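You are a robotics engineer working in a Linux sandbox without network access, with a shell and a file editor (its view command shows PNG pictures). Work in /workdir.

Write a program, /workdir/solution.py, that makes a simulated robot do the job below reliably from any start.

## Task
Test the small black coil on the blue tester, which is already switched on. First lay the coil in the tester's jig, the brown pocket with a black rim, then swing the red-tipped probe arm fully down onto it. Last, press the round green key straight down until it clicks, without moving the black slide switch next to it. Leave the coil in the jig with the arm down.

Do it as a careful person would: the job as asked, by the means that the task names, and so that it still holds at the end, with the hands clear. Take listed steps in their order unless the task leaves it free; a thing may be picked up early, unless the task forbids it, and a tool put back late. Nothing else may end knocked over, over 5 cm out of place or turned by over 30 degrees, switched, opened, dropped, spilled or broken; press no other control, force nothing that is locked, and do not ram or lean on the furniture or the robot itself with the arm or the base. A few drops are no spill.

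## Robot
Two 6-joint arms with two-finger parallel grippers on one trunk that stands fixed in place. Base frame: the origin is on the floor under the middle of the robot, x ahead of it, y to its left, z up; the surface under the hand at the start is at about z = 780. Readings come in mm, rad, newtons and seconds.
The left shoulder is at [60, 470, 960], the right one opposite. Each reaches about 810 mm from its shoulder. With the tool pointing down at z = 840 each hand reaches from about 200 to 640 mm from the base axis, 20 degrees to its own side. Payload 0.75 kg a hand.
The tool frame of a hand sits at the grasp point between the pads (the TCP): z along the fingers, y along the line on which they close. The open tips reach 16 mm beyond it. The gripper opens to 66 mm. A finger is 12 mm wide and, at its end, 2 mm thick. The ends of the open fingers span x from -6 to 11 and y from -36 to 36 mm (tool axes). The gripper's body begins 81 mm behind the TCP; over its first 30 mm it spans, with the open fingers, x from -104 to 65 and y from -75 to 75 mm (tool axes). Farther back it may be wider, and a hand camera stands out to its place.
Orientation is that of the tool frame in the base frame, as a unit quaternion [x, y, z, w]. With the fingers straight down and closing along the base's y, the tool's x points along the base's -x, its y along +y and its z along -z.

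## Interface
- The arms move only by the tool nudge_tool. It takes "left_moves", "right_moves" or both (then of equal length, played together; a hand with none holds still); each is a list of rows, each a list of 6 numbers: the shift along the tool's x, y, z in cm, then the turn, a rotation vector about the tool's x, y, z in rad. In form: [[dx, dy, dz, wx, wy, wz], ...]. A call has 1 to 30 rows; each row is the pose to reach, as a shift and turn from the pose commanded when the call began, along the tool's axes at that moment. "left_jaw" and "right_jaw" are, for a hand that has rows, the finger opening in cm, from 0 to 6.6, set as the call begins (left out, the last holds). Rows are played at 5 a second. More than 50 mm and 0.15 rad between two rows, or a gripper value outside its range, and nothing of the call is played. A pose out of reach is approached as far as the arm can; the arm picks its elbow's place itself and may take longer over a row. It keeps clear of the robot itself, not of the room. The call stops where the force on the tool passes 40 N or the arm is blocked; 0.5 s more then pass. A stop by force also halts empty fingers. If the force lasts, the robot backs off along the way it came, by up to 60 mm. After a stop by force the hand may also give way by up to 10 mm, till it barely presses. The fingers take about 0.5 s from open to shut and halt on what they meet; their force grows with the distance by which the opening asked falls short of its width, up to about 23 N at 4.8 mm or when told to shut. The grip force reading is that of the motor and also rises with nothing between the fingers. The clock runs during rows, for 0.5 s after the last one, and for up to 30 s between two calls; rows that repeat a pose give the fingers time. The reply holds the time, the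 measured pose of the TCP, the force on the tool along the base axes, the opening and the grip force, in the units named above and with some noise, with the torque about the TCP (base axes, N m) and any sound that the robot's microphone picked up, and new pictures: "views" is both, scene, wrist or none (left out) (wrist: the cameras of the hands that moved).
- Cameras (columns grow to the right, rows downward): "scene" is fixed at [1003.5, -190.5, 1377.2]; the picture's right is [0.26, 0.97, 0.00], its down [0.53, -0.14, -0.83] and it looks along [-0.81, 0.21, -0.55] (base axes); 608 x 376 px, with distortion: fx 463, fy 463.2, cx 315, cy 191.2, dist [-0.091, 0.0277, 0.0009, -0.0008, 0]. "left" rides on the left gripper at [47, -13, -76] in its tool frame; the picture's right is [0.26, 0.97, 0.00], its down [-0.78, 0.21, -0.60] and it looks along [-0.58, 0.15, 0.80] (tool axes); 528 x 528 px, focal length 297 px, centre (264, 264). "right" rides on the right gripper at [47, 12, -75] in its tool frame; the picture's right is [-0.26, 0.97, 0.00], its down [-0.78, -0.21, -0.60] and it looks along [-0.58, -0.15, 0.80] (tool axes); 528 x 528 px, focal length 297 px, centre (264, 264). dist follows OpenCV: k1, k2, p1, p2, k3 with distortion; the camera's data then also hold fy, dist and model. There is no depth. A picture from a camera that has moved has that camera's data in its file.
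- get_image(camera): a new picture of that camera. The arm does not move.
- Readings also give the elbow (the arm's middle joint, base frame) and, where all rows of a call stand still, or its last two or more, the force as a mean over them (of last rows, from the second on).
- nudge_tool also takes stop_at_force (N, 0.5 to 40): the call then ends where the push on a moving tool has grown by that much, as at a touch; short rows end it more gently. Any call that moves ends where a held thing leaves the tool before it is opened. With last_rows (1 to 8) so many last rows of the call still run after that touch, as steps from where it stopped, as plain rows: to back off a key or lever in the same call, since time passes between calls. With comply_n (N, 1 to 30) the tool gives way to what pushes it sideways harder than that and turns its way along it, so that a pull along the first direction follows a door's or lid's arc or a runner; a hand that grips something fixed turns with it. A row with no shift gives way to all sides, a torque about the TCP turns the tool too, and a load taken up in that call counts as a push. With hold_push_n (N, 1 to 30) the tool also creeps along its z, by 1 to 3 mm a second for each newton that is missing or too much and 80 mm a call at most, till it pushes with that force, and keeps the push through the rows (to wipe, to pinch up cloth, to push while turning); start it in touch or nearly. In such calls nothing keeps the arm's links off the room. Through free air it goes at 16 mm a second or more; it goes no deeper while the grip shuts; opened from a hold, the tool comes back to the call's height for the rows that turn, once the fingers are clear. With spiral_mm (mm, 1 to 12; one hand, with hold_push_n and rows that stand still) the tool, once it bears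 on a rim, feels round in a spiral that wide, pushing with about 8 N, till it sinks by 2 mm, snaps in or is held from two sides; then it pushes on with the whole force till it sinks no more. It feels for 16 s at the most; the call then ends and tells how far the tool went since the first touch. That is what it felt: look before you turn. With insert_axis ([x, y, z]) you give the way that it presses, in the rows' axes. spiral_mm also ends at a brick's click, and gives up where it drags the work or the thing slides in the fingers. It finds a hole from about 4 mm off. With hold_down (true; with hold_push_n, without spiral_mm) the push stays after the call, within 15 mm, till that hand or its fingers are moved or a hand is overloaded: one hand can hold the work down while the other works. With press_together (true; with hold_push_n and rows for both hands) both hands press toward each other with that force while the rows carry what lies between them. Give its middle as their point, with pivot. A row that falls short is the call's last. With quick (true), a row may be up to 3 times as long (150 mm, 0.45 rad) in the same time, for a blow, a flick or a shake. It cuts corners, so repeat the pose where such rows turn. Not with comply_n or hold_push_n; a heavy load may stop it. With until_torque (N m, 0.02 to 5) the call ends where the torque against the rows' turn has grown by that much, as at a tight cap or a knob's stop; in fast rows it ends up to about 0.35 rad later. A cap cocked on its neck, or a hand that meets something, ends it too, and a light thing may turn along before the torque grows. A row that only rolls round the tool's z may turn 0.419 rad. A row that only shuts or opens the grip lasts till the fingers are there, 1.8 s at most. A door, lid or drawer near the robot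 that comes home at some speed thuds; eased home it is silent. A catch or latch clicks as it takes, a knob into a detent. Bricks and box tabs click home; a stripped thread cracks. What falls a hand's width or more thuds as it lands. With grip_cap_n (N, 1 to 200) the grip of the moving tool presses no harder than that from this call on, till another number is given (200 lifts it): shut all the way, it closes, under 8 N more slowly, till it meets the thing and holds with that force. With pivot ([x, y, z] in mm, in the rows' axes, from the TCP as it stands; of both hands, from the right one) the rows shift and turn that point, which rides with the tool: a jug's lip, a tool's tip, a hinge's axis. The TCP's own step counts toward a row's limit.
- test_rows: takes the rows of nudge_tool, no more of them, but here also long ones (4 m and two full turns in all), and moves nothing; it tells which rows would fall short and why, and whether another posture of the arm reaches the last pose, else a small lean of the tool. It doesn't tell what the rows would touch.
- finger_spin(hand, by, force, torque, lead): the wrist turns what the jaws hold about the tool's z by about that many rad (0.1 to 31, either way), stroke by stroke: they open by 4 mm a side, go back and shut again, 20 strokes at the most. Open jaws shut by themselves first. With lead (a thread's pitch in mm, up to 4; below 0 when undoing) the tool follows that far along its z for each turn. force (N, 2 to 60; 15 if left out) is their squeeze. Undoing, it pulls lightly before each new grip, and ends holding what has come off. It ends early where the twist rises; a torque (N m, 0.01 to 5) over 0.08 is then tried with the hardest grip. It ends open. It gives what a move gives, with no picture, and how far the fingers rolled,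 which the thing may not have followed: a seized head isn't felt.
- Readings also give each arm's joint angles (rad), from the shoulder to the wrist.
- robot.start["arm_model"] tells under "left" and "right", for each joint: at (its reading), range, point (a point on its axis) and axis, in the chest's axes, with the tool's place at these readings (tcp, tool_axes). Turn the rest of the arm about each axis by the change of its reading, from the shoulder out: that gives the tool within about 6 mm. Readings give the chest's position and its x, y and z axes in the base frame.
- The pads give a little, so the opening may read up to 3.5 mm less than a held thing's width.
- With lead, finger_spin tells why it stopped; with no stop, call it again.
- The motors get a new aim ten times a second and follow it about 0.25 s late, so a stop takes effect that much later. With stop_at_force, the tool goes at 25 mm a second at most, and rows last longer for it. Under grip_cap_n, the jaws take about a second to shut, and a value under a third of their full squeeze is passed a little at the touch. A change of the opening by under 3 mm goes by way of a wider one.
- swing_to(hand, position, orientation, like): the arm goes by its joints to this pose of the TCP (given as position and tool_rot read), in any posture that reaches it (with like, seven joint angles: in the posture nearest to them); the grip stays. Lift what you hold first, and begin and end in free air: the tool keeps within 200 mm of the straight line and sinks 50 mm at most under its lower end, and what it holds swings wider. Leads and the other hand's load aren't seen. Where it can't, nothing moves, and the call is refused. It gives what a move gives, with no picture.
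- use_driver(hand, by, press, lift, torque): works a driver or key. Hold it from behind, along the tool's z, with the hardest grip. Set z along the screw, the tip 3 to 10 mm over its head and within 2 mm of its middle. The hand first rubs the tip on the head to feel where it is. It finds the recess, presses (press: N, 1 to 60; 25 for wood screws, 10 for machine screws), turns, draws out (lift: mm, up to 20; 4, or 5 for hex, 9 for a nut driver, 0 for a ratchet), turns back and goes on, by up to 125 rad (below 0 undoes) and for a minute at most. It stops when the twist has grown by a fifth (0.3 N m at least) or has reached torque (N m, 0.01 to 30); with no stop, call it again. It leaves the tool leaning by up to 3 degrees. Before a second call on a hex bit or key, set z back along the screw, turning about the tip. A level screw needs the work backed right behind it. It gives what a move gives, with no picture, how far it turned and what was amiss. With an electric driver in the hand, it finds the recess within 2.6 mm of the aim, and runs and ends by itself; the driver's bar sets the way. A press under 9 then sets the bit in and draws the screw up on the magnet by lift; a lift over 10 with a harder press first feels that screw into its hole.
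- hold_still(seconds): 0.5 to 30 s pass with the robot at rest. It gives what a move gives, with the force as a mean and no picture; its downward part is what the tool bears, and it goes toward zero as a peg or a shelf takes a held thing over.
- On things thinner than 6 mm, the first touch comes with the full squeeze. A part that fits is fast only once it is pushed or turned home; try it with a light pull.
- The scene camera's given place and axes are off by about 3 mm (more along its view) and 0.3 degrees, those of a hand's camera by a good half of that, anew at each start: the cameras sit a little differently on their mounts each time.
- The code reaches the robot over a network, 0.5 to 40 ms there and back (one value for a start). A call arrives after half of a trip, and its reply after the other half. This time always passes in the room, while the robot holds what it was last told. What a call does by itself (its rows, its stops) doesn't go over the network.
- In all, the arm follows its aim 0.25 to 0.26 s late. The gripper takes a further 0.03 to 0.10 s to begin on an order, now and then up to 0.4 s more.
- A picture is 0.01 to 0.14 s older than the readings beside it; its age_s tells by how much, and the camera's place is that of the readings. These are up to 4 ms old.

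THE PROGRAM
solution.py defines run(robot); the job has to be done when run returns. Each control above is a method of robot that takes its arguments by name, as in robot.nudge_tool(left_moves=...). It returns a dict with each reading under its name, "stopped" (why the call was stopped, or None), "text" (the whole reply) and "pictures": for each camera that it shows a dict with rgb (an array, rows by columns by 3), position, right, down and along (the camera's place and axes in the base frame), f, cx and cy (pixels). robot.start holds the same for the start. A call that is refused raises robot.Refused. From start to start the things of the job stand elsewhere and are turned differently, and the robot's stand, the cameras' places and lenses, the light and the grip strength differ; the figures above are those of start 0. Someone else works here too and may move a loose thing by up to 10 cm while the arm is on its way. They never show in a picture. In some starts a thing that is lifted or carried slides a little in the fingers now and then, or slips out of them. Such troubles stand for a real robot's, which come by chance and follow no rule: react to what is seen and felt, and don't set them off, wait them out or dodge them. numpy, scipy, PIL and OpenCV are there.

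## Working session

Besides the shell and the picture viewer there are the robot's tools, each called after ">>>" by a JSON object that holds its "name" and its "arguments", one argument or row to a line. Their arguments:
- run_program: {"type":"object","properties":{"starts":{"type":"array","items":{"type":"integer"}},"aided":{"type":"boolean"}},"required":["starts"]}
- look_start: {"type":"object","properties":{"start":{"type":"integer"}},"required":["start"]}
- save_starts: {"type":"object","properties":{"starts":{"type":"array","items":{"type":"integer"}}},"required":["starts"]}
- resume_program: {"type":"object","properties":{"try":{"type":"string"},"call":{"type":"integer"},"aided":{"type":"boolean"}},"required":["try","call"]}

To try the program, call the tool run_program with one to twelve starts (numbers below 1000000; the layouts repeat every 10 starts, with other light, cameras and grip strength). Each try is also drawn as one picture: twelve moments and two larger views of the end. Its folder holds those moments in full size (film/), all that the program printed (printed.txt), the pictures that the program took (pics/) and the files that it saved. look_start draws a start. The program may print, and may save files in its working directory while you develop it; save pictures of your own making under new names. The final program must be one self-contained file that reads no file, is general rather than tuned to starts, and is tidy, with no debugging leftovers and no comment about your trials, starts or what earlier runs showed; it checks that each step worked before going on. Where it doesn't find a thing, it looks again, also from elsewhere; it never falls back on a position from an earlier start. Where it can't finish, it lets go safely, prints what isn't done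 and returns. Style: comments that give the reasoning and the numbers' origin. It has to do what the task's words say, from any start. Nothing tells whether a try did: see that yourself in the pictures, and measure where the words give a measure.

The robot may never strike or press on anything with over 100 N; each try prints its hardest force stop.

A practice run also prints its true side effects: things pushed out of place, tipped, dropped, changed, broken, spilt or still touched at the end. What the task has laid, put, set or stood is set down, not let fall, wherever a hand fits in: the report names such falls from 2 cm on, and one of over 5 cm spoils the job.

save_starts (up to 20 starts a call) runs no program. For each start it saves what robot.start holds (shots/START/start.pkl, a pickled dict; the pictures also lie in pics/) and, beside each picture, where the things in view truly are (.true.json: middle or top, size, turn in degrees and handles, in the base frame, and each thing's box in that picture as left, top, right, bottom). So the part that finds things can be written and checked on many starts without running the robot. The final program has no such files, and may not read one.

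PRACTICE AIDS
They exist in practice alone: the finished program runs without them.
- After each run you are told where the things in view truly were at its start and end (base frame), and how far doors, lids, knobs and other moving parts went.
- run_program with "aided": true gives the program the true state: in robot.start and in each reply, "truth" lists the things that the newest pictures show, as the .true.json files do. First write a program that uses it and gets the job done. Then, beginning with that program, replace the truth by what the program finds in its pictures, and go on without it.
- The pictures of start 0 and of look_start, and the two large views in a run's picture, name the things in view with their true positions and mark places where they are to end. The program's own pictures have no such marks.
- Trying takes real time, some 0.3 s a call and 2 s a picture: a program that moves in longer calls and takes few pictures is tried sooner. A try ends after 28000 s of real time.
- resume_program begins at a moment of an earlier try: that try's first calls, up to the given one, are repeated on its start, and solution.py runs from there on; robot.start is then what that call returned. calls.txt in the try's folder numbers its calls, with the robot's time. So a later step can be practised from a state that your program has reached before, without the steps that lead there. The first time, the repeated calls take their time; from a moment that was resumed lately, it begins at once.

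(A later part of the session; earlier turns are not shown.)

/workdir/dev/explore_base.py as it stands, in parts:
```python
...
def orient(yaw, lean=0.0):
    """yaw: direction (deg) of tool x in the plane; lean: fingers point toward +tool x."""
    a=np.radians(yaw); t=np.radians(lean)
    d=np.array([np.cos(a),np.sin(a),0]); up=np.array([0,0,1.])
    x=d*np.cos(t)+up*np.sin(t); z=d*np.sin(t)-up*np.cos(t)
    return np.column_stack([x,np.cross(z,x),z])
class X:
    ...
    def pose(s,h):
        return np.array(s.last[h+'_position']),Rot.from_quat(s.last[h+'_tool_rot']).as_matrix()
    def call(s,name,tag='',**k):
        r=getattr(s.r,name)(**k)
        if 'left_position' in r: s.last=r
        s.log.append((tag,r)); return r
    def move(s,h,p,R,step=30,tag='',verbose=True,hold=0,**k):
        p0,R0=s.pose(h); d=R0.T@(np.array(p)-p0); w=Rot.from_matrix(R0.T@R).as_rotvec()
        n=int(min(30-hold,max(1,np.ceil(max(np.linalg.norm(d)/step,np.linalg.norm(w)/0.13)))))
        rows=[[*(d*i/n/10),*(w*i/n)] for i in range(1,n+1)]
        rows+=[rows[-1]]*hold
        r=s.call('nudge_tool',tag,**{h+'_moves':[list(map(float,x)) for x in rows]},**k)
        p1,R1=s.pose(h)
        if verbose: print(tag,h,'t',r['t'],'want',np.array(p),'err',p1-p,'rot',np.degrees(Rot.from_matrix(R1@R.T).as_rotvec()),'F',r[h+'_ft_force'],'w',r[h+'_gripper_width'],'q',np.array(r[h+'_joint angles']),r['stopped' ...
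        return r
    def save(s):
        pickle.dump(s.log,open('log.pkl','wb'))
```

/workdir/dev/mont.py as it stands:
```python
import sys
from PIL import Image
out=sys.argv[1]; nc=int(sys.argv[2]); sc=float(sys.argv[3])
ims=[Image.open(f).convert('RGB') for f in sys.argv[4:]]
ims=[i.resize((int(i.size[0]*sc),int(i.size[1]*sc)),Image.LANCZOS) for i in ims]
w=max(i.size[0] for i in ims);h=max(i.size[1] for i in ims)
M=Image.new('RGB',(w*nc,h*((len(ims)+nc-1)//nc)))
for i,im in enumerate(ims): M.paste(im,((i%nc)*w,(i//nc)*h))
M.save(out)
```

View /workdir/dev/m.png

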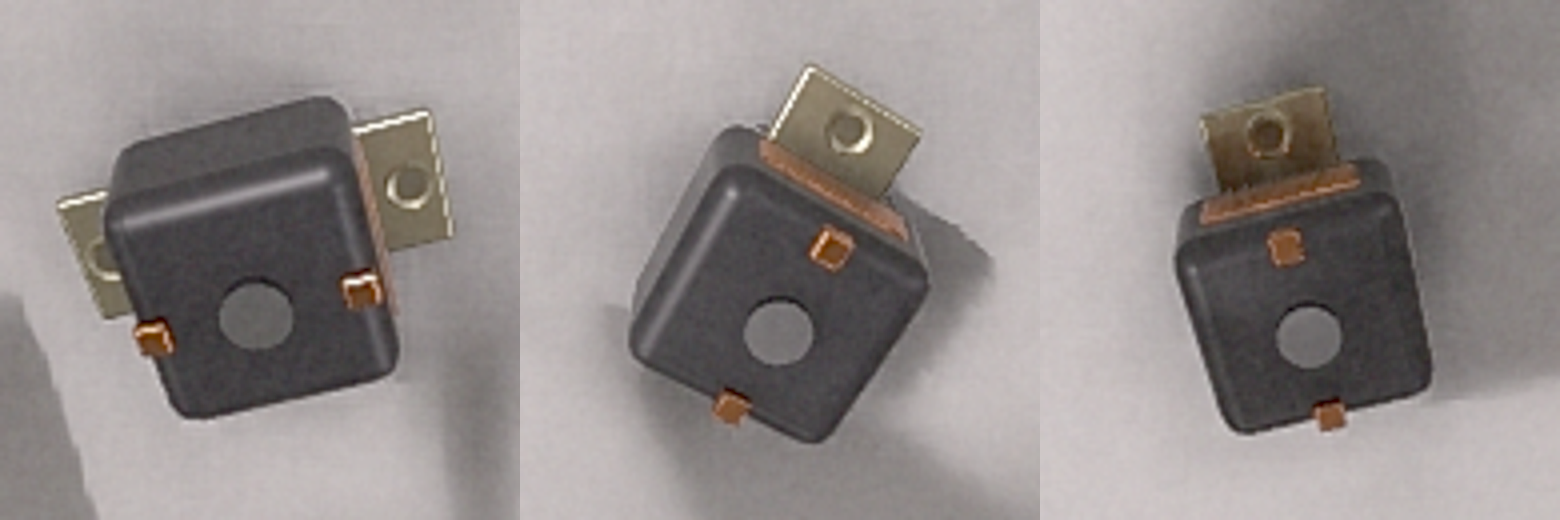

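>>> {"name": "run_program", "arguments": {
  "starts": [6],
  "aided": true
}}

```text
start 6: the program ran to its end; ended at 41 s after 29 calls; force stops 0; side effects: none; picture: runs/003_start6/film.png
truly, at the start (base frame, mm): pulser coil middle [406.0, -213.0, 790.0], turned -8.0 degrees; tester jig top [407.0, 115.0, 822.0], turned -90.0 degrees; probe arm middle [476.0, 115.0, 910.0], turned to 105.0 degrees (shut 0.0, open 105.0); test key middle [397.0, 12.0, 824.0], slid to -0.0 (shut 0.0, open 4.0); tester switch middle [400.0, 55.0, 825.0], slid to 16.0 (shut 0.0, open 16.0); coil tester middle [421.0, 70.0, 818.0], turned -90.0 degrees; rubber stamp middle [520.0, 320.0, 819.0], turned -82.0 degrees; label-side dust flap middle [505.0, -38.0, 834.0], turned to -11.5 degrees (shut 90.0, open 0.0); lid tuck middle [541.0, -20.0, 873.0], turned to 15.3 degrees (shut 90.0, open 0.0); far-side dust flap middle [515.0, 9.0, 834.0], turned to -14.8 degrees (shut 90.0, open 0.0); far-side dust flap middle [514.0, -87.0, 834.0], turned to -6.1 degrees (shut 90.0, open 0.0); lid tuck middle [555.0, -106.0, 871.0], turned to 15.3 degrees (shut 90.0, open 0.0); label-side dust flap middle [516.0, -134.0, 834.0], turned to -11.9 degrees (shut 90.0, open 0.0); carton lid middle [536.0, -19.0, 847.0], turned to -14.3 degrees (shut 90.0, open 0.0); carton lid middle [545.0, -107.0, 845.0], turned to -24.4 degrees (shut 90.0, open 0.0); open carton middle [510.0, -15.0, 802.0], turned -99.0 degrees
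truly, at the end (base frame, mm): pulser coil middle [406.0, -213.0, 790.0], turned -8.0 degrees; tester jig top [407.0, 115.0, 822.0], turned -90.0 degrees; probe arm middle [476.0, 115.0, 910.0], turned to 105.0 degrees (shut 0.0, open 105.0); test key middle [397.0, 12.0, 824.0], slid to -0.0 (shut 0.0, open 4.0); tester switch middle [400.0, 55.0, 825.0], slid to 16.0 (shut 0.0, open 16.0); coil tester middle [421.0, 70.0, 818.0], turned -90.0 degrees; top far-side dust flap middle [501.0, -348.0, 822.0], turned to 9.0 degrees (shut 90.0, open 0.0); top far-side dust flap middle [502.0, -347.0, 819.0], turned to 4.5 degrees (shut 90.0, open 0.0); top far-side dust flap middle [502.0, -346.0, 815.0], turned to -0.0 degrees (shut 90.0, open 0.0); rubber stamp middle [520.0, 320.0, 819.0], turned -82.0 degrees; top far-side dust flap middle [499.0, -350.0, 809.0], turned to -0.0 degrees (shut 90.0, open 0.0); top tuck middle [529.0, -298.0, 830.0], turned to 12.0 degrees (shut 90.0, open 0.0); top far-side dust flap middle [498.0, -352.0, 804.0], turned to -0.0 degrees (shut 90.0, open 0.0); folding carton middle [511.0, -379.0, 821.0], turned 19.0 degrees; folding carton middle [510.0, -379.0, 819.0], turned 16.0 degrees; folding carton middle [509.0, -378.0, 816.0], turned 16.0 degrees
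truly, parts that move: probe arm turns from 0 (shut) to 105 (open) degrees: 105 at the start, 105 to 105 on the way, 105 at the end; test key slides from 0 (shut) to 4 (open) mm: -0 at the start, -0 to -0 on the way, -0 at the end; tester switch slides from 0 (shut) to 16 (open) mm: 16 at the start, 16 to 16 on the way, 16 at the end; label-side dust flap turns from 90 (shut) to 0 (open) degrees: -11.5 at the start, -11.5 to -11.5 on the way, -11.5 at the end; lid tuck turns from 90 (shut) to 0 (open) degrees: 15.3 at the start, 15.3 to 15.3 on the way, 15.3 at the end; far-side dust flap turns from 90 (shut) to 0 (open) degrees: -14.8 at the start, -14.8 to -14.8 on the way, -14.8 at the end; far-side dust flap turns from 90 (shut) to 0 (open) degrees: -6.1 at the start, -6.1 to -6.1 on the way, -6.1 at the end; lid tuck turns from 90 (shut) to 0 (open) degrees: 15.3 at the start, 15.3 to 15.3 on the way, 15.3 at the end
rot [-0.72 -0.65  0.07] F [0.4, -1.0, 5.1] w 66.0 q [ 1.03  0.43  0.    1.48 -0.44  1.03 -1.92] None
jig left t 19.7 want [387.  75. 922.] err [-0.7 -0.6  0.2] rot [-0.25  0.04  0.06] F [-0.4, -0.7, 4.9] w 66.0 q [ 1.02  0.44  0.    1.48 -0.43  1.02 -1.93] None
 left t 20.7 want [407. 115. 902.] err [ -2.4   1.4 -19. ] rot [1.68 1.57 0.37] F [10.2, -14.9, -2.1] w 66.0 q [ 0.94  0.44  0.    1.62 -0.45  0.91 -1.96] None
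jig left t 21.4 want [407. 115. 902.] err [-0.4  0.6 -1. ] rot [ 0.14  0.04 -0.09] F [5.9, -9.7, -4.7] w 66.0 q [ 0.93  0.4   0.    1.62 -0.45  0.9  -1.97] None
 left t 22.4 want [407. 115. 862.] err [ 2.6 -2.8 20.5] rot [-1.45 -1.35 -0.32] F [1.5, -2.1, 5.1] w 66.0 q [ 0.93  0.42  0.    1.66 -0.49  0.81 -1.91] None
jig left t 23.1 want [407. 115. 862.] err [ 1.3 -0.8  0. ] rot [-0.36 -0.18  0.04] F [0.7, -2.5, 5.3] w 66.0 q [ 0.93  0.46  0.    1.67 -0.5   0.8  -1.9 ] None
 left t 24.2 want [377. 115. 892.] err [  1.2   4.1 -15.6] rot [ 1.53  0.99 -0.01] F [8.6, -11.5, -6.0] w 66.0 q [ 0.98  0.39  0.    1.72 -0.48  0.87 -1.88] None
jaw left t 26.2 want [307. 115. 922.] err [ 0.4 -0.2  1.4] rot [ 0.41 -0.18 -0.26] F [7.0, -13.2, -3.1] w 66.0 q [ 1.14  0.22  0.    1.82 -0.49  0.97 -1.75] None
jaw left t 27.7 want [307. 115. 922.] err [-0.1  0.3  0.6] rot [-0.07 -0.07  0.34] F [6.4, -13.4, -1.7] w 45.0 q [ 1.14  0.22  0.    1.82 -0.49  0.97 -1.74] None
jaw left t 29.2 want [307. 115. 922.] err [-0.6  0.6  0.2] rot [-0.02  0.04  0.11] F [6.0, -13.0, -2.1] w 30.0 q [ 1.14  0.22  0.    1.83 -0.49  0.96 -1.74] None
jaw left t 30.8 want [307. 115. 922.] err [-0.8  0.3  0.1] rot [-0.11 -0.07 -0.02] F [3.9, -7.0, -1.8] w 24.0 q [ 1.14  0.22  0.    1.83 -0.49  0.96 -1.74] None
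jaw left t 32.3 want [307. 115. 922.] err [-0.7  0.2  0.4] rot [-0.22 -0.07 -0.05] F [0.9, -1.3, -3.1] w 12.0 q [ 1.14  0.22  0.    1.83 -0.49  0.96 -1.74] None
jaw left t 33.9 want [307. 115. 922.] err [-0.1  0.2  1. ] rot [-0.09 -0.29 -0.14] F [-0.9, 3.6, -5.0] w 0.0 q [ 1.14  0.22  0.    1.83 -0.49  0.96 -1.74] None
 left t 37.0 want [287. 115. 942.] err [-0.1 -0.8  0.2] rot [ 0.    0.   -0.65] F [-2.1, 0.4, -5.1] w 66.0 q [ 1.    0.27  0.    1.61  0.    1.26 -0.58] None
side left t 37.7 want [287. 115. 942.] err [0.2 0.1 0.7] rot [0.08 0.24 0.16] F [-1.3, 0.7, -3.1] w 66.0 q [ 1.    0.27  0.    1.61  0.    1.26 -0.57] None
side left t 40.9 want [287. 215. 892.] err [-2.1 -2.7 -1.4] rot [-0.11  0.34  0.  ] F [8.2, -11.2, -2.8] w 66.0 q [0.85 0.1  0.   2.04 0.01 1.   0.84] None
```

```bash
cd /workdir; ls runs/003_start6/pics/*png | xargs -n1 basename | tr '\n' ' '; P=runs/003_start6/pics; python3 dev/mont.py dev/m.png 3 1 $(ls $P/*left.png | sed -n '2,10p')
```

```text
000_left.png 000_right.png 000_scene.png 003_left.png 006_left.png 008_left.png 011_left.png 013_left.png 013_scene.png 015_left.png 015_scene.png 017_left.png 017_scene.png 019_left.png 019_scene.png 021_left.png 021_scene.png 023_left.png 024_left.png 025_left.png 027_left.png 028_left.png 029_left.png 032_scene.png 033_scene.png 
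```

View /workdir/dev/m.png

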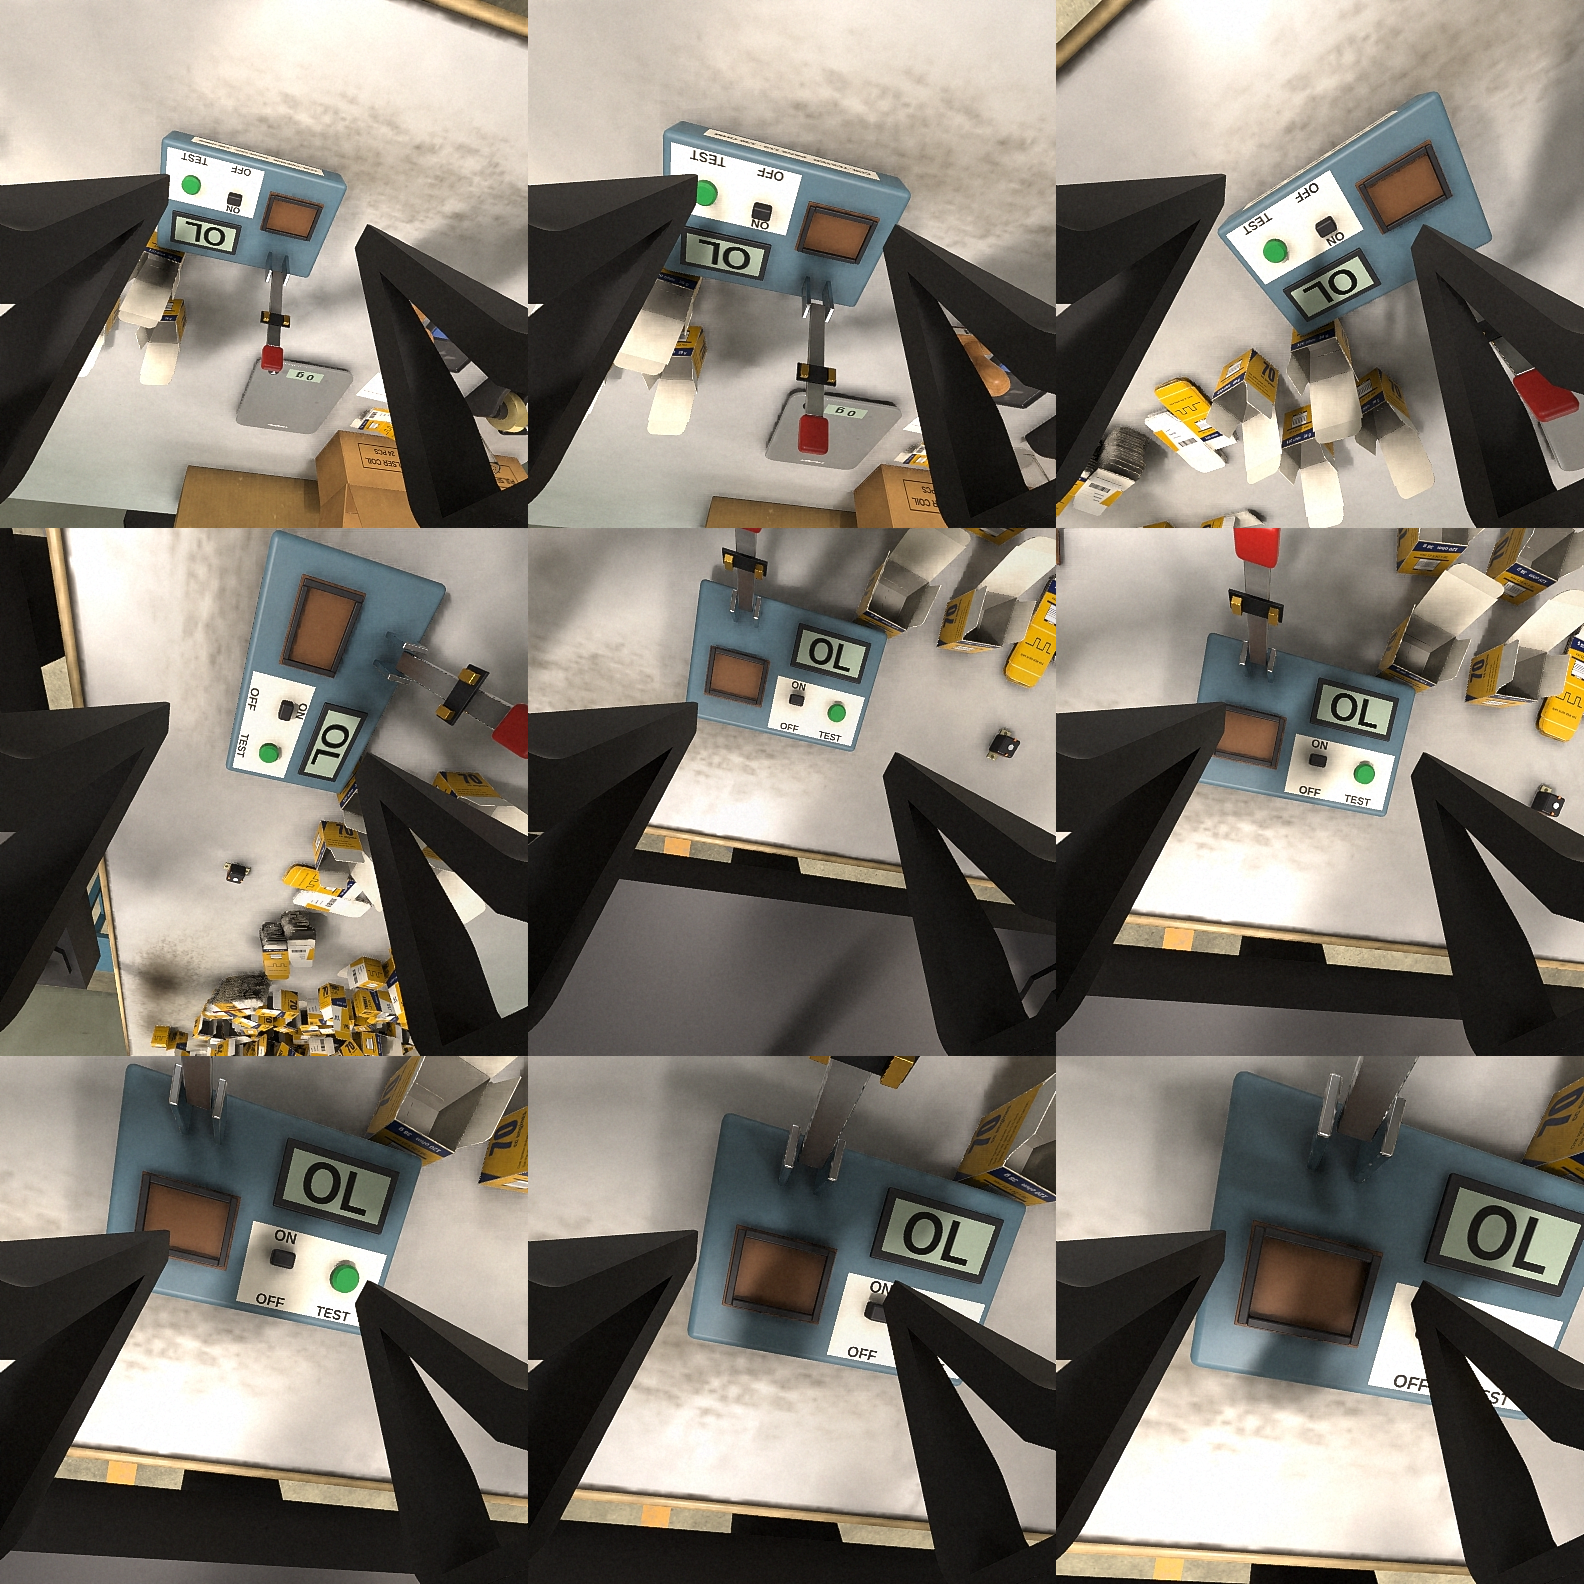

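```bash
cd /workdir; P=runs/003_start6/pics; python3 - <<'E'
from PIL import Image
P='runs/003_start6/pics/'
M=Image.new('RGB',(1584,1000))
for i,f in enumerate(['024_left','027_left','029_left']): M.paste(Image.open(P+f+'.png'),(528*i,0))
for i,(f,b) in enumerate([('021_scene',(300,130,520,326)),('032_scene',(270,70,490,266)),('033_scene',(330,90,550,286))]):
    M.paste(Image.open(P+f+'.png').convert('RGB').crop(b).resize((528,470),Image.BICUBIC).point(lambda v:255*(v/255)**0.6),(528*i,528))
M.save('dev/m.png')
E
```

```text
(no output)
```

View /workdir/dev/m.png

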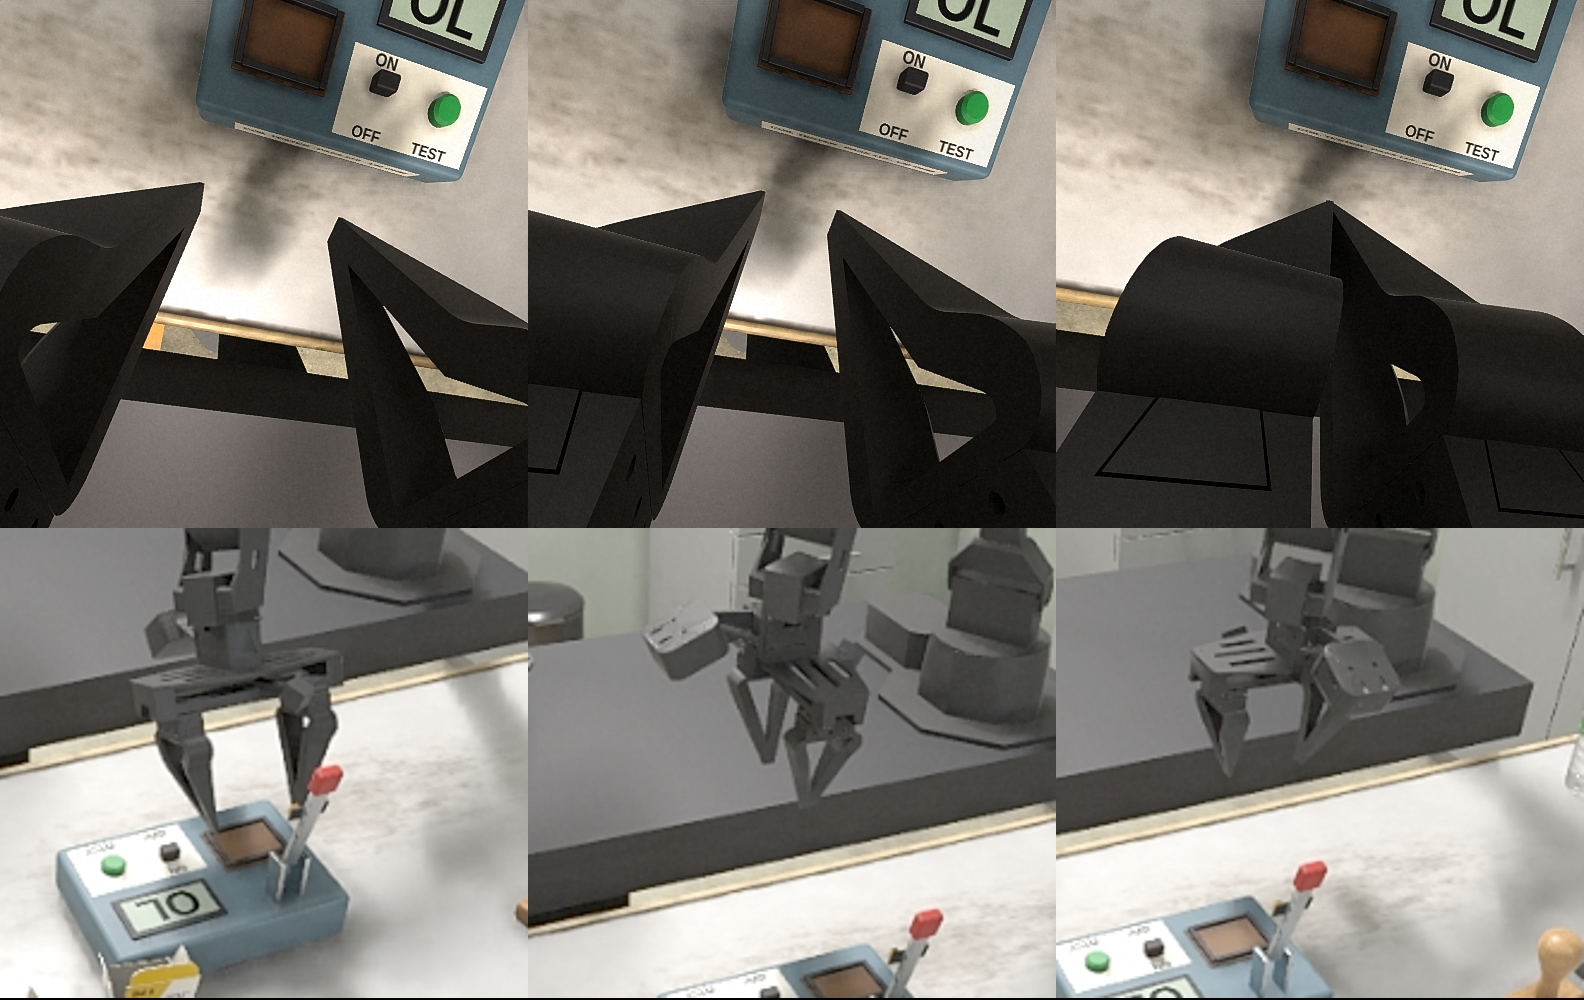

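```bash
cd /workdir; cat > dev/common.py <<'E'
import numpy as np, pickle, cv2, json
from scipy.spatial.transform import Rotation as Rot
np.set_printoptions(precision=2, suppress=True, linewidth=170)
def camR(p): return np.column_stack([p['right'],p['down'],p['along']])
def proj(p,P,R=None,c=None):
    R=camR(p) if R is None else R; c=p['position'] if c is None else c
    q=(np.asarray(P,float)-c)@R
    x,y=q[...,0]/q[...,2],q[...,1]/q[...,2]
    if 'dist' in p:
        k1,k2,p1,p2,k3=p['dist']; r2=x*x+y*y; s=1+k1*r2+k2*r2**2+k3*r2**3
        x,y=x*s+2*p1*x*y+p2*(r2+2*x*x),y*s+p1*(r2+2*y*y)+2*p2*x*y
    return np.stack([p['f']*x+p['cx'],p.get('fy',p['f'])*y+p['cy']],-1)
def load(run): return pickle.load(open(f'/workdir/runs/{run}/log.pkl','rb'))
E
python3 - <<'E'
import sys; sys.path.insert(0,'dev')
from common import *
L=load('003_start6')
pics=[(t,r) for t,r in L if 'left' in r.get('pictures',{})]
for t,r in pics[:3]:
    p=r['pictures']['left']; Rt=Rot.from_quat(r['left_tool_rot']).as_matrix()
    print(Rt.T@(p['position']-r['left_position']), (Rt.T@camR(p)).round(4).tolist(), p['position'],p['age_s'])
p=pics[7][1]['pictures']['left']
pts={'panel':[(251,164),(388,198),(367,276),(236,245)],}
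# rough PnP: key, jig centre, body corners (tester frame, mm)
P3=np.array([[-24,-58,828],[-14,45,822],[58,88,820],[58,-88,820]],float)
P2=np.array([[345,222],[187,164],[129,10],[420,100]],float)
K=np.array([[p['f'],0,264],[0,p['f'],264],[0,0,1]])
R0=camR(p).T; t0=-R0@(p['position']-[421,70,0])
ok,rv,tv=cv2.solvePnP(P3,P2,K,None,cv2.Rodrigues(R0)[0],t0.reshape(3,1).copy(),True)
R=cv2.Rodrigues(rv)[0].T; c=-R@tv.ravel()
print(c+[421,70,0],p['position'],np.degrees(Rot.from_matrix(R@camR(p).T).as_rotvec()))
s=6
X,Y=np.meshgrid(np.arange(70,-70,-1/s),np.arange(100,-100,-1/s),indexing='ij')
uv=proj(p,np.stack([X,Y,0*X+820],-1),R,c).astype(np.float32)
im=cv2.remap(p['rgb'],uv[...,0],uv[...,1],cv2.INTER_CUBIC)
im=(255*(im/255)**0.7).astype(np.uint8)
for x in range(-60,70,10):
    cv2.putText(im,str(x),(0,int((70-x)*s)+4),0,.4,(255,0,0)); im[int((70-x)*s),::6]=(255,0,0)
for y in range(-90,100,10):
    cv2.putText(im,str(y),(int((100-y)*s)-10,12),0,.4,(255,0,0)); im[::6,int((100-y)*s)]=(255,0,0)
cv2.imwrite('dev/m.png',im[...,::-1])
E
```

```text
[ 47.1  -12.45 -74.5 ] [[0.2556, -0.7755, -0.5772], [0.9667, 0.2038, 0.1544], [-0.0021, -0.5976, 0.8018]] [ 308.9  208.6 1119. ] 0.026
[ 46.9  -12.36 -74.52] [[0.2563, -0.7764, -0.5757], [0.9666, 0.205, 0.1539], [-0.0015, -0.5959, 0.803]] [ 279.3   57.7 1096.7] 0.024
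[ 46.88 -12.68 -74.54] [[0.2575, -0.7763, -0.5755], [0.9663, 0.2063, 0.1542], [-0.0011, -0.5958, 0.8032]] [ 301.    58.  1024.6] 0.056
[ 394.04   84.57 1011.99] [ 397.5   87.3 1009.8] [ 0.36 -0.03 -0.7 ]
```

View /workdir/dev/m.png

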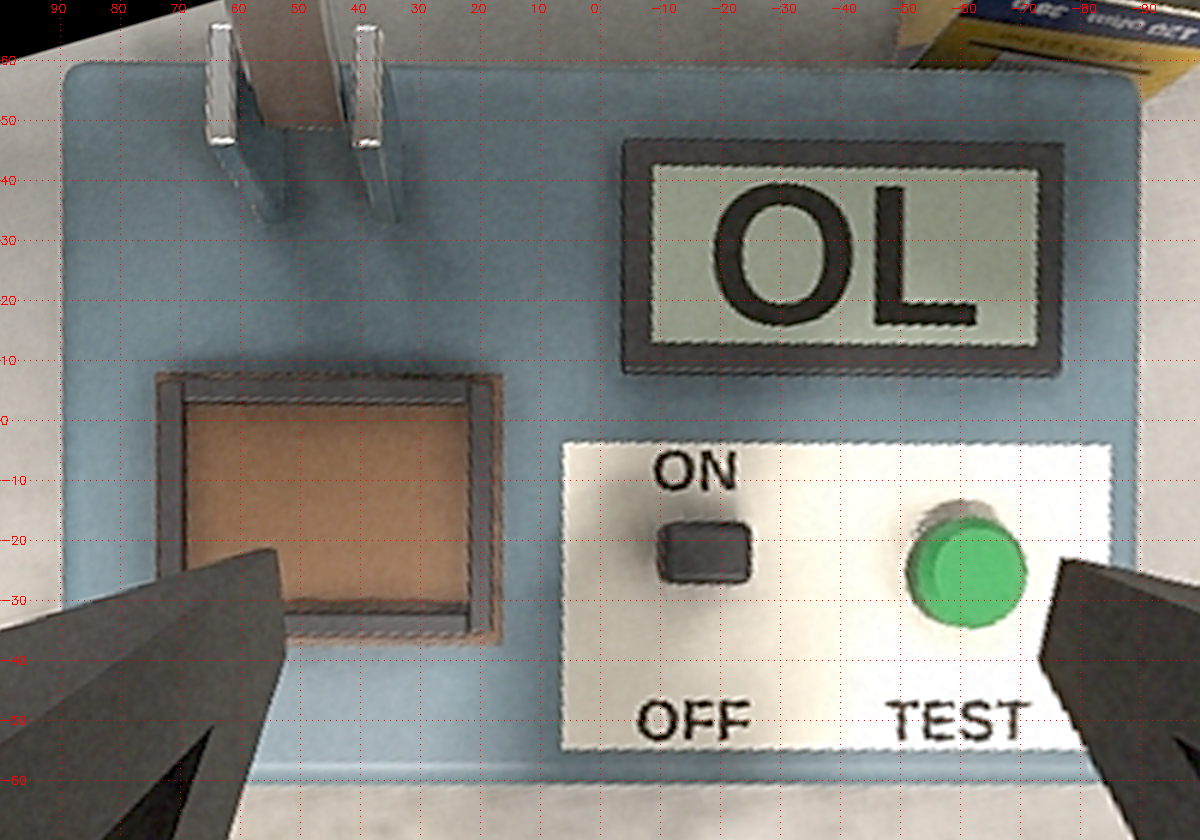

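```bash
cd /workdir; cat > dev/kin.py <<'E'
import numpy as np
from scipy.spatial.transform import Rotation as Rot
J6=[0,1,3,4,5,6]
class Kin:
    def __init__(s,start,h):
        m=start['arm_model'][h]; o=np.array(start['chest position']); A=np.array(start['chest axes']).T
        s.at=np.array(m['at'])[J6]; s.range=np.array(m['range'])[J6]
        s.pt=np.array(m['point'])[J6]@A.T+o; s.ax=np.array(m['axis'])[J6]@A.T; s.ax/=np.linalg.norm(s.ax,axis=1)[:,None]
        s.p=A@m['tcp']+o; s.R=Rot.from_matrix(A@np.array(m['tool_axes']).T).as_matrix()
    def fk(s,q):
        R=np.eye(3); t=np.zeros(3); ax=[];pt=[]
        for a,p,d in zip(s.ax,s.pt,q-s.at):
            ax.append(R@a); pt.append(R@p+t)
            Q=Rot.from_rotvec(a*d).as_matrix(); t=t+R@(p-Q@p); R=R@Q
        P=R@s.p+t; ax=np.array(ax)
        return P,R@s.R,np.vstack([np.cross(ax,P-np.array(pt)).T,ax.T])
    def ik(s,p,R,q):
        q=np.array(q,float)
        for _ in range(40):
            P,Q,J=s.fk(q); e=np.r_[p-P,Rot.from_matrix(R@Q.T).as_rotvec()]
            d=np.linalg.solve(J,e); q+=d*min(1,0.3/(np.abs(d).max()+1e-9))
            if np.abs(d).max()<1e-6: break
        return q
E
python3 - <<'E'
import sys; sys.path.insert(0,'dev')
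from common import *; from kin import *
for run,h in (('003_start6','left'),('002_start0','right')):
    L=load(run); k=Kin(L[0][1],h)
    for t,r in L[:20:2]:
        q=np.array(r[h+'_joint angles'])[J6]; P,R,J=k.fk(q); Rt=Rot.from_quat(r[h+'_tool_rot']).as_matrix()
        print(P-r[h+'_position'],np.degrees(Rot.from_matrix(R@Rt.T).as_rotvec()))
E
cat dev/explore_base.py dev/kin.py > solution.py; cat >> solution.py <<'E'
def run(robot):
    x=X(robot); rng=np.random.default_rng(1)
    jig=np.array(x.truth['tester jig']['top'])
    cmd={h:x.pose(h) for h in ('left','right')}
    def go(h,p,R,step=30,hold=0,**k):
        p0,R0=cmd[h]; d=R0.T@(np.array(p)-p0); w=Rot.from_matrix(R0.T@R).as_rotvec()
        n=int(min(30-hold,max(1,np.ceil(max(np.linalg.norm(d)/step,np.linalg.norm(w)/0.13)))))
        rows=[[*(d*i/n/10),*(w*i/n)] for i in range(1,n+1)]; rows+=[rows[-1]]*hold
        r=x.call('nudge_tool',(h,np.array(p,float),R,step,hold),**{h+'_moves':[list(map(float,v)) for v in rows]},**k)
        cmd[h]=(np.array(p,float),R)
        if r['stopped'] or 'reach' in r['text']: print(r['stopped'],r['text'])
    try:
        go('right',[330,-250,950],orient(180))
        for i in range(24):
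            p=np.array([350,-150,900])+rng.uniform(-1,1,3)*[60,90,30]; R=orient(180+rng.uniform(-40,40),rng.uniform(-5,5))
            go('right',p,R,step=[30,15][i%2],hold=[0,0,3][i%3])
            if i%4==0: go('right',p+rng.uniform(-1,1,3)*15,R)
        go('right',[330,-320,1000],orient(180))
        go('left',jig+[-80,-45,180],orient(180),views='wrist')
        go('left',jig+[-80,-45,180],orient(90),views='wrist')
        go('left',jig+[-30,-45,180],orient(0,20),views='wrist')
        for i in range(16):
            p=jig+[-35,-25,100]+rng.uniform(-1,1,3)*[25,35,40]; R=orient(rng.uniform(-20,20),rng.uniform(15,30))
            go('left',p,R,step=[30,15][i%2],hold=[0,0,3][i%3],views='wrist')
            if i%4==0: go('left',p+rng.uniform(-1,1,3)*12,R,views='wrist')
    finally:
        x.save()
E
```

```text
[-0.33  0.16  0.23] [ 0.04 -0.04 -0.07]
[-0.08  0.    0.48] [-0.17 -0.04 -0.01]
[-0.36 -0.17  0.02] [-0.   -0.04 -0.09]
[-0.01  0.2   0.38] [-0.13  0.01  0.06]
[-0.41 -0.13 -0.17] [-0.01 -0.04 -0.11]
[0.43 0.13 0.38] [-0.04 -0.09  0.1 ]
[-0.05  0.1   0.05] [-0.03  0.01  0.01]
[-0.08  0.45  0.06] [ 0.05 -0.06 -0.04]
[ 0.16  0.91 -0.05] [ 0.08 -0.12  0.02]
[-0.29  0.21  0.53] [-0.05  0.03  0.01]
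[ 0.25  0.55 -0.08] [ 0.07  0.03 -0.03]
[-0.34  0.67 -0.02] [-0.08 -0.04  0.26]
[-0.47  0.19 -0.61] [-0.11  0.14  0.03]
[0.03 0.61 0.74] [-0.   -0.06  0.16]
[0.25 0.12 0.3 ] [-0.06  0.    0.1 ]
[ 0.54 -0.11  0.22] [-0.07 -0.14 -0.06]
[0.28 0.86 0.29] [ 0.09 -0.01  0.05]
[0.26 0.12 0.05] [-0.03 -0.02 -0.02]
[-0.06  0.33 -0.09] [-0.01  0.   -0.08]
[0.1  0.5  0.34] [ 0.02 -0.04 -0.08]
```

>>> {"name": "run_program", "arguments": {
  "starts": [3,21],
  "aided": true
}}

```text
start 3: the program ran to its end; ended at 88 s after 55 calls; force stops 0; side effects: none; picture: runs/004_start3/film.png
truly, at the start (base frame, mm): pulser coil middle [418.0, -129.0, 790.0], turned -149.0 degrees; tester jig top [457.0, 165.0, 822.0], turned -90.0 degrees; probe arm middle [526.0, 165.0, 910.0], turned to 105.0 degrees (shut 0.0, open 105.0); test key middle [447.0, 62.0, 824.0], slid to -0.0 (shut 0.0, open 4.0); tester switch middle [450.0, 105.0, 825.0], slid to 16.0 (shut 0.0, open 16.0); coil tester middle [471.0, 120.0, 818.0], turned -90.0 degrees; far-side dust flap middle [565.0, 59.0, 834.0], turned to -14.8 degrees (shut 90.0, open 0.0); label-side dust flap middle [555.0, 12.0, 834.0], turned to -11.5 degrees (shut 90.0, open 0.0); lid tuck middle [591.0, 30.0, 873.0], turned to 15.3 degrees (shut 90.0, open 0.0); far-side dust flap middle [564.0, -37.0, 834.0], turned to -6.1 degrees (shut 90.0, open 0.0); label-side dust flap middle [566.0, -84.0, 834.0], turned to -11.9 degrees (shut 90.0, open 0.0); rubber stamp middle [570.0, 370.0, 819.0], turned -82.0 degrees; carton lid middle [586.0, 31.0, 847.0], turned to -14.3 degrees (shut 90.0, open 0.0); lid tuck middle [605.0, -56.0, 871.0], turned to 15.3 degrees (shut 90.0, open 0.0); carton lid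 middle [595.0, -57.0, 845.0], turned to -24.4 degrees (shut 90.0, open 0.0); open carton middle [560.0, 35.0, 802.0], turned -99.0 degrees
truly, at the end (base frame, mm): pulser coil middle [418.0, -129.0, 790.0], turned -149.0 degrees; tester jig top [457.0, 165.0, 822.0], turned -90.0 degrees; probe arm middle [526.0, 165.0, 910.0], turned to 105.0 degrees (shut 0.0, open 105.0); test key middle [447.0, 62.0, 824.0], slid to -0.0 (shut 0.0, open 4.0); tester switch middle [450.0, 105.0, 825.0], slid to 16.0 (shut 0.0, open 16.0); coil tester middle [471.0, 120.0, 818.0], turned -90.0 degrees; far-side dust flap middle [565.0, 59.0, 834.0], turned to -14.8 degrees (shut 90.0, open 0.0); label-side dust flap middle [555.0, 12.0, 834.0], turned to -11.5 degrees (shut 90.0, open 0.0); open carton middle [560.0, 35.0, 802.0], turned -99.0 degrees; lid tuck middle [591.0, 30.0, 873.0], turned to 15.3 degrees (shut 90.0, open 0.0); far-side dust flap middle [564.0, -37.0, 834.0], turned to -6.1 degrees (shut 90.0, open 0.0); far-side dust flap middle [661.0, 69.0, 834.0], turned to -16.0 degrees (shut 90.0, open 0.0); open carton middle [565.0, -60.0, 802.0], turned -84.0 degrees; carton lid middle [595.0, -57.0, 845.0], turned to -24.4 degrees (shut 90.0, open 0.0); lid tuck middle [605.0, -56.0, 871.0], turned to 15.3 degrees (shut 90.0, open 0.0); label-side dust flap middle [566.0, -84.0, 834.0], turned to -11.9 degrees (shut 90.0, open 0.0)
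truly, parts that move: probe arm turns from 0 (shut) to 105 (open) degrees: 105 at the start, 105 to 105 on the way, 105 at the end; test key slides from 0 (shut) to 4 (open) mm: -0 at the start, -0 to -0 on the way, -0 at the end; tester switch slides from 0 (shut) to 16 (open) mm: 16 at the start, 16 to 16 on the way, 16 at the end; far-side dust flap turns from 90 (shut) to 0 (open) degrees: -14.8 at the start, -14.8 to -14.8 on the way, -14.8 at the end; label-side dust flap turns from 90 (shut) to 0 (open) degrees: -11.5 at the start, -11.5 to -11.5 on the way, -11.5 at the end; lid tuck turns from 90 (shut) to 0 (open) degrees: 15.3 at the start, 15.3 to 15.3 on the way, 15.3 at the end; far-side dust flap turns from 90 (shut) to 0 (open) degrees: -6.1 at the start, -6.1 to -6.1 on the way, -6.1 at the end; label-side dust flap turns from 90 (shut) to 0 (open) degrees: -11.9 at the start, -11.9 to -11.9 on the way, -11.9 at the end

start 21: the program ran to its end; ended at 87 s after 55 calls; force stops 0; side effects: none; picture: runs/004_start21/film.png
truly, at the start (base frame, mm): pulser coil middle [277.0, -114.0, 790.0], turned 38.0 degrees; tester jig top [407.0, 65.0, 822.0], turned -90.0 degrees; probe arm middle [476.0, 65.0, 910.0], turned to 105.0 degrees (shut 0.0, open 105.0); test key middle [397.0, -38.0, 824.0], slid to -0.0 (shut 0.0, open 4.0); tester switch middle [400.0, 5.0, 825.0], slid to 16.0 (shut 0.0, open 16.0); far-side dust flap middle [514.0, -137.0, 834.0], turned to -6.1 degrees (shut 90.0, open 0.0); label-side dust flap middle [505.0, -88.0, 834.0], turned to -11.5 degrees (shut 90.0, open 0.0); label-side dust flap middle [516.0, -184.0, 834.0], turned to -11.9 degrees (shut 90.0, open 0.0); lid tuck middle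 [541.0, -70.0, 873.0], turned to 15.3 degrees (shut 90.0, open 0.0); lid tuck middle [555.0, -156.0, 871.0], turned to 15.3 degrees (shut 90.0, open 0.0); carton lid middle [545.0, -157.0, 845.0], turned to -24.4 degrees (shut 90.0, open 0.0); carton lid middle [536.0, -69.0, 847.0], turned to -14.3 degrees (shut 90.0, open 0.0); far-side dust flap middle [515.0, -41.0, 834.0], turned to -14.8 degrees (shut 90.0, open 0.0); coil tester middle [421.0, 20.0, 818.0], turned -90.0 degrees; open carton middle [515.0, -160.0, 802.0], turned -84.0 degrees; bottom tuck middle [485.0, -250.0, 789.0], turned to 0.0 degrees (shut 90.0, open 0.0)
truly, at the end (base frame, mm): pulser coil middle [277.0, -114.0, 790.0], turned 38.0 degrees; tester jig top [407.0, 65.0, 822.0], turned -90.0 degrees; probe arm middle [476.0, 65.0, 910.0], turned to 105.0 degrees (shut 0.0, open 105.0); test key middle [397.0, -38.0, 824.0], slid to -0.0 (shut 0.0, open 4.0); tester switch middle [400.0, 5.0, 825.0], slid to 16.0 (shut 0.0, open 16.0); coil tester middle [421.0, 20.0, 818.0], turned -90.0 degrees; far-side dust flap middle [515.0, -41.0, 834.0], turned to -14.8 degrees (shut 90.0, open 0.0); label-side dust flap middle [505.0, -88.0, 834.0], turned to -11.5 degrees (shut 90.0, open 0.0); open carton middle [510.0, -65.0, 802.0], turned -99.0 degrees; lid tuck middle [541.0, -70.0, 873.0], turned to 15.3 degrees (shut 90.0, open 0.0); carton lid middle [536.0, -69.0, 847.0], turned to -14.3 degrees (shut 90.0, open 0.0); far-side dust flap middle [514.0, -137.0, 834.0], turned to -6.1 degrees (shut 90.0, open 0.0); top far-side dust flap middle [501.0, -398.0, 822.0], turned to 9.0 degrees (shut 90.0, open 0.0); top far-side dust flap middle [502.0, -397.0, 819.0], turned to 4.5 degrees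 (shut 90.0, open 0.0); top tuck middle [529.0, -348.0, 830.0], turned to 12.0 degrees (shut 90.0, open 0.0); top far-side dust flap middle [502.0, -396.0, 815.0], turned to -0.0 degrees (shut 90.0, open 0.0)
truly, parts that move: probe arm turns from 0 (shut) to 105 (open) degrees: 105 at the start, 105 to 105 on the way, 105 at the end; test key slides from 0 (shut) to 4 (open) mm: -0 at the start, -0 to -0 on the way, -0 at the end; tester switch slides from 0 (shut) to 16 (open) mm: 16 at the start, 16 to 16 on the way, 16 at the end; far-side dust flap turns from 90 (shut) to 0 (open) degrees: -6.1 at the start, -6.1 to -6.1 on the way, -6.1 at the end; label-side dust flap turns from 90 (shut) to 0 (open) degrees: -11.5 at the start, -11.5 to -11.5 on the way, -11.5 at the end; label-side dust flap turns from 90 (shut) to 0 (open) degrees: -11.9 at the start, -11.9 to -11.9 on the way, -11.9 at the end; lid tuck turns from 90 (shut) to 0 (open) degrees: 15.3 at the start, 15.3 to 15.3 on the way, 15.3 at the end; lid tuck turns from 90 (shut) to 0 (open) degrees: 15.3 at the start, 15.3 to 15.3 on the way, 15.3 at the end
```

```bash
cd /workdir; cat > dev/fric.py <<'E'
import sys; sys.path.insert(0,'dev')
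from common import *; from kin import *
import matplotlib; matplotlib.use('Agg'); import matplotlib.pyplot as plt
fig,ax=plt.subplots(4,6,figsize=(18,10))
for a,run in enumerate(['004_start3','004_start21']):
  L=load(run)
  for b,h in enumerate(['right','left']):
    k=Kin(L[0][1],h); prev=k.at; D=[];M=[];T=[];H=[]
    for t,r in L[1:]:
        if t[0]!=h: continue
        q=np.array(r[h+'_joint angles'])[J6]
        qc=k.ik(t[1],t[2],q); J=k.fk(q)[2]
        tau=J[:3].T@np.array(r[h+'_ft_force'])/1000+J[3:].T@np.array(r[h+'_torque'])
        D.append(qc-q); M.append(q-prev); prev=q; T.append(tau); H.append(t[4])
    D,M,T=map(np.array,(D,M,T))
    for j in range(6):
        ax[2*a+b,j].scatter(np.clip(M[:,j],-.15,.15),D[:,j]*1000,c=H,cmap='coolwarm'); ax[2*a+b,j].grid()
    print(run,h,'Kp',[np.polyfit(D[:,j],T[:,j],1).round(2).tolist() for j in range(6)])
    print('  resid',[np.std(T[:,j]-np.polyval(np.polyfit(D[:,j],T[:,j],1),D[:,j])).round(2) for j in range(6)])
plt.tight_layout(); plt.savefig('dev/m.png',dpi=75)
E
python3 dev/fric.py
```

```text
Traceback (most recent call last):
  File "/workdir/dev/fric.py", line 3, in <module>
    import matplotlib; matplotlib.use('Agg'); import matplotlib.pyplot as plt
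    ^^^^^^^^^^^^^^^^^
ModuleNotFoundError: No module named 'matplotlib'
```

```bash
cd /workdir; cat > dev/plot.py <<'E'
import numpy as np, cv2
def scatter_grid(panels,nc,path,w=300,h=220):
    """panels: list of (title,x,y,c)"""
    nr=(len(panels)+nc-1)//nc; im=np.full((nr*h,nc*w,3),255,np.uint8)
    cols=[(255,0,0),(0,160,0),(0,0,255),(200,0,200),(0,160,200),(0,0,0)]
    for i,(t,x,y,c) in enumerate(panels):
        x=np.asarray(x,float);y=np.asarray(y,float); ox,oy=(i%nc)*w,(i//nc)*h
        x0,x1,y0,y1=x.min(),x.max()+1e-9,y.min(),y.max()+1e-9
        fx=lambda v:int(ox+40+(v-x0)/(x1-x0)*(w-50)); fy=lambda v:int(oy+h-20-(v-y0)/(y1-y0)*(h-40))
        if x0<0<x1: cv2.line(im,(fx(0),fy(y0)),(fx(0),fy(y1)),(200,200,200))
        if y0<0<y1: cv2.line(im,(fx(x0),fy(0)),(fx(x1),fy(0)),(200,200,200))
        for k in range(len(x)): cv2.circle(im,(fx(x[k]),fy(y[k])),2,cols[int(c[k])%6 if c is not None else 0],-1)
        for s,p in ((t,(ox+60,oy+12)),(f'{y1:.3g}',(ox,fy(y1)+4)),(f'{y0:.3g}',(ox,fy(y0))),(f'{x0:.3g}',(fx(x0),oy+h-4)),(f'{x1:.3g}',(fx(x1)-30,oy+h-4))): cv2.putText(im,s,p,0,.38,(0,0,0))
    cv2.imwrite(path,im)
E
cat > dev/fric.py <<'E'
import sys; sys.path.insert(0,'dev')
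from common import *; from kin import *; from plot import *
pan=[]
for a,run in enumerate(['004_start3','004_start21']):
  L=load(run)
  for b,h in enumerate(['right','left']):
    k=Kin(L[0][1],h); prev=k.at; D=[];M=[];T=[];H=[]
    for t,r in L[1:]:
        if t[0]!=h: continue
        q=np.array(r[h+'_joint angles'])[J6]
        qc=k.ik(t[1],t[2],q); J=k.fk(q)[2]
        tau=J[:3].T@np.array(r[h+'_ft_force'])/1000+J[3:].T@np.array(r[h+'_torque'])
        D.append(qc-q); M.append(q-prev); prev=q; T.append(tau); H.append(2*(t[4]>0))
    D,M,T=map(np.array,(D,M,T))
    for j in range(6): pan.append((f'{run} {h} j{j+1}',np.clip(M[:,j],-.15,.15),D[:,j]*1000,H))
    print(run,h,'Kp',[np.polyfit(D[:,j],T[:,j],1).round(2).tolist() for j in range(6)])
    print('  resid',np.array([np.std(T[:,j]-np.polyval(np.polyfit(D[:,j],T[:,j],1),D[:,j])) for j in range(6)]))
scatter_grid(pan,6,'dev/m.png',260,200)
E
python3 dev/fric.py
```

```text
004_start3 right Kp [[-54.15, 0.1], [35.57, 0.75], [-378.14, -0.98], [-27.18, -0.19], [245.48, -0.09], [-3.68, 0.01]]
  resid [0.3  0.94 1.92 0.14 2.63 0.04]
004_start3 left Kp [[-74.43, 0.24], [-18.97, 0.46], [-346.07, 1.2], [31.79, 0.04], [249.23, 1.19], [-3.23, 0.0]]
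  resid [0.94 1.79 2.05 0.29 2.07 0.06]
004_start21 right Kp [[-42.71, -0.07], [31.49, 0.89], [-348.82, 0.2], [-24.78, -0.01], [111.48, 0.08], [-4.69, 0.0]]
  resid [0.32 0.97 3.37 0.17 3.03 0.04]
004_start21 left Kp [[-166.05, 0.21], [1.46, 0.59], [-315.01, 0.4], [25.53, -0.03], [275.7, 0.28], [-2.34, 0.0]]
  resid [0.92 1.65 3.03 0.23 2.43 0.04]
```

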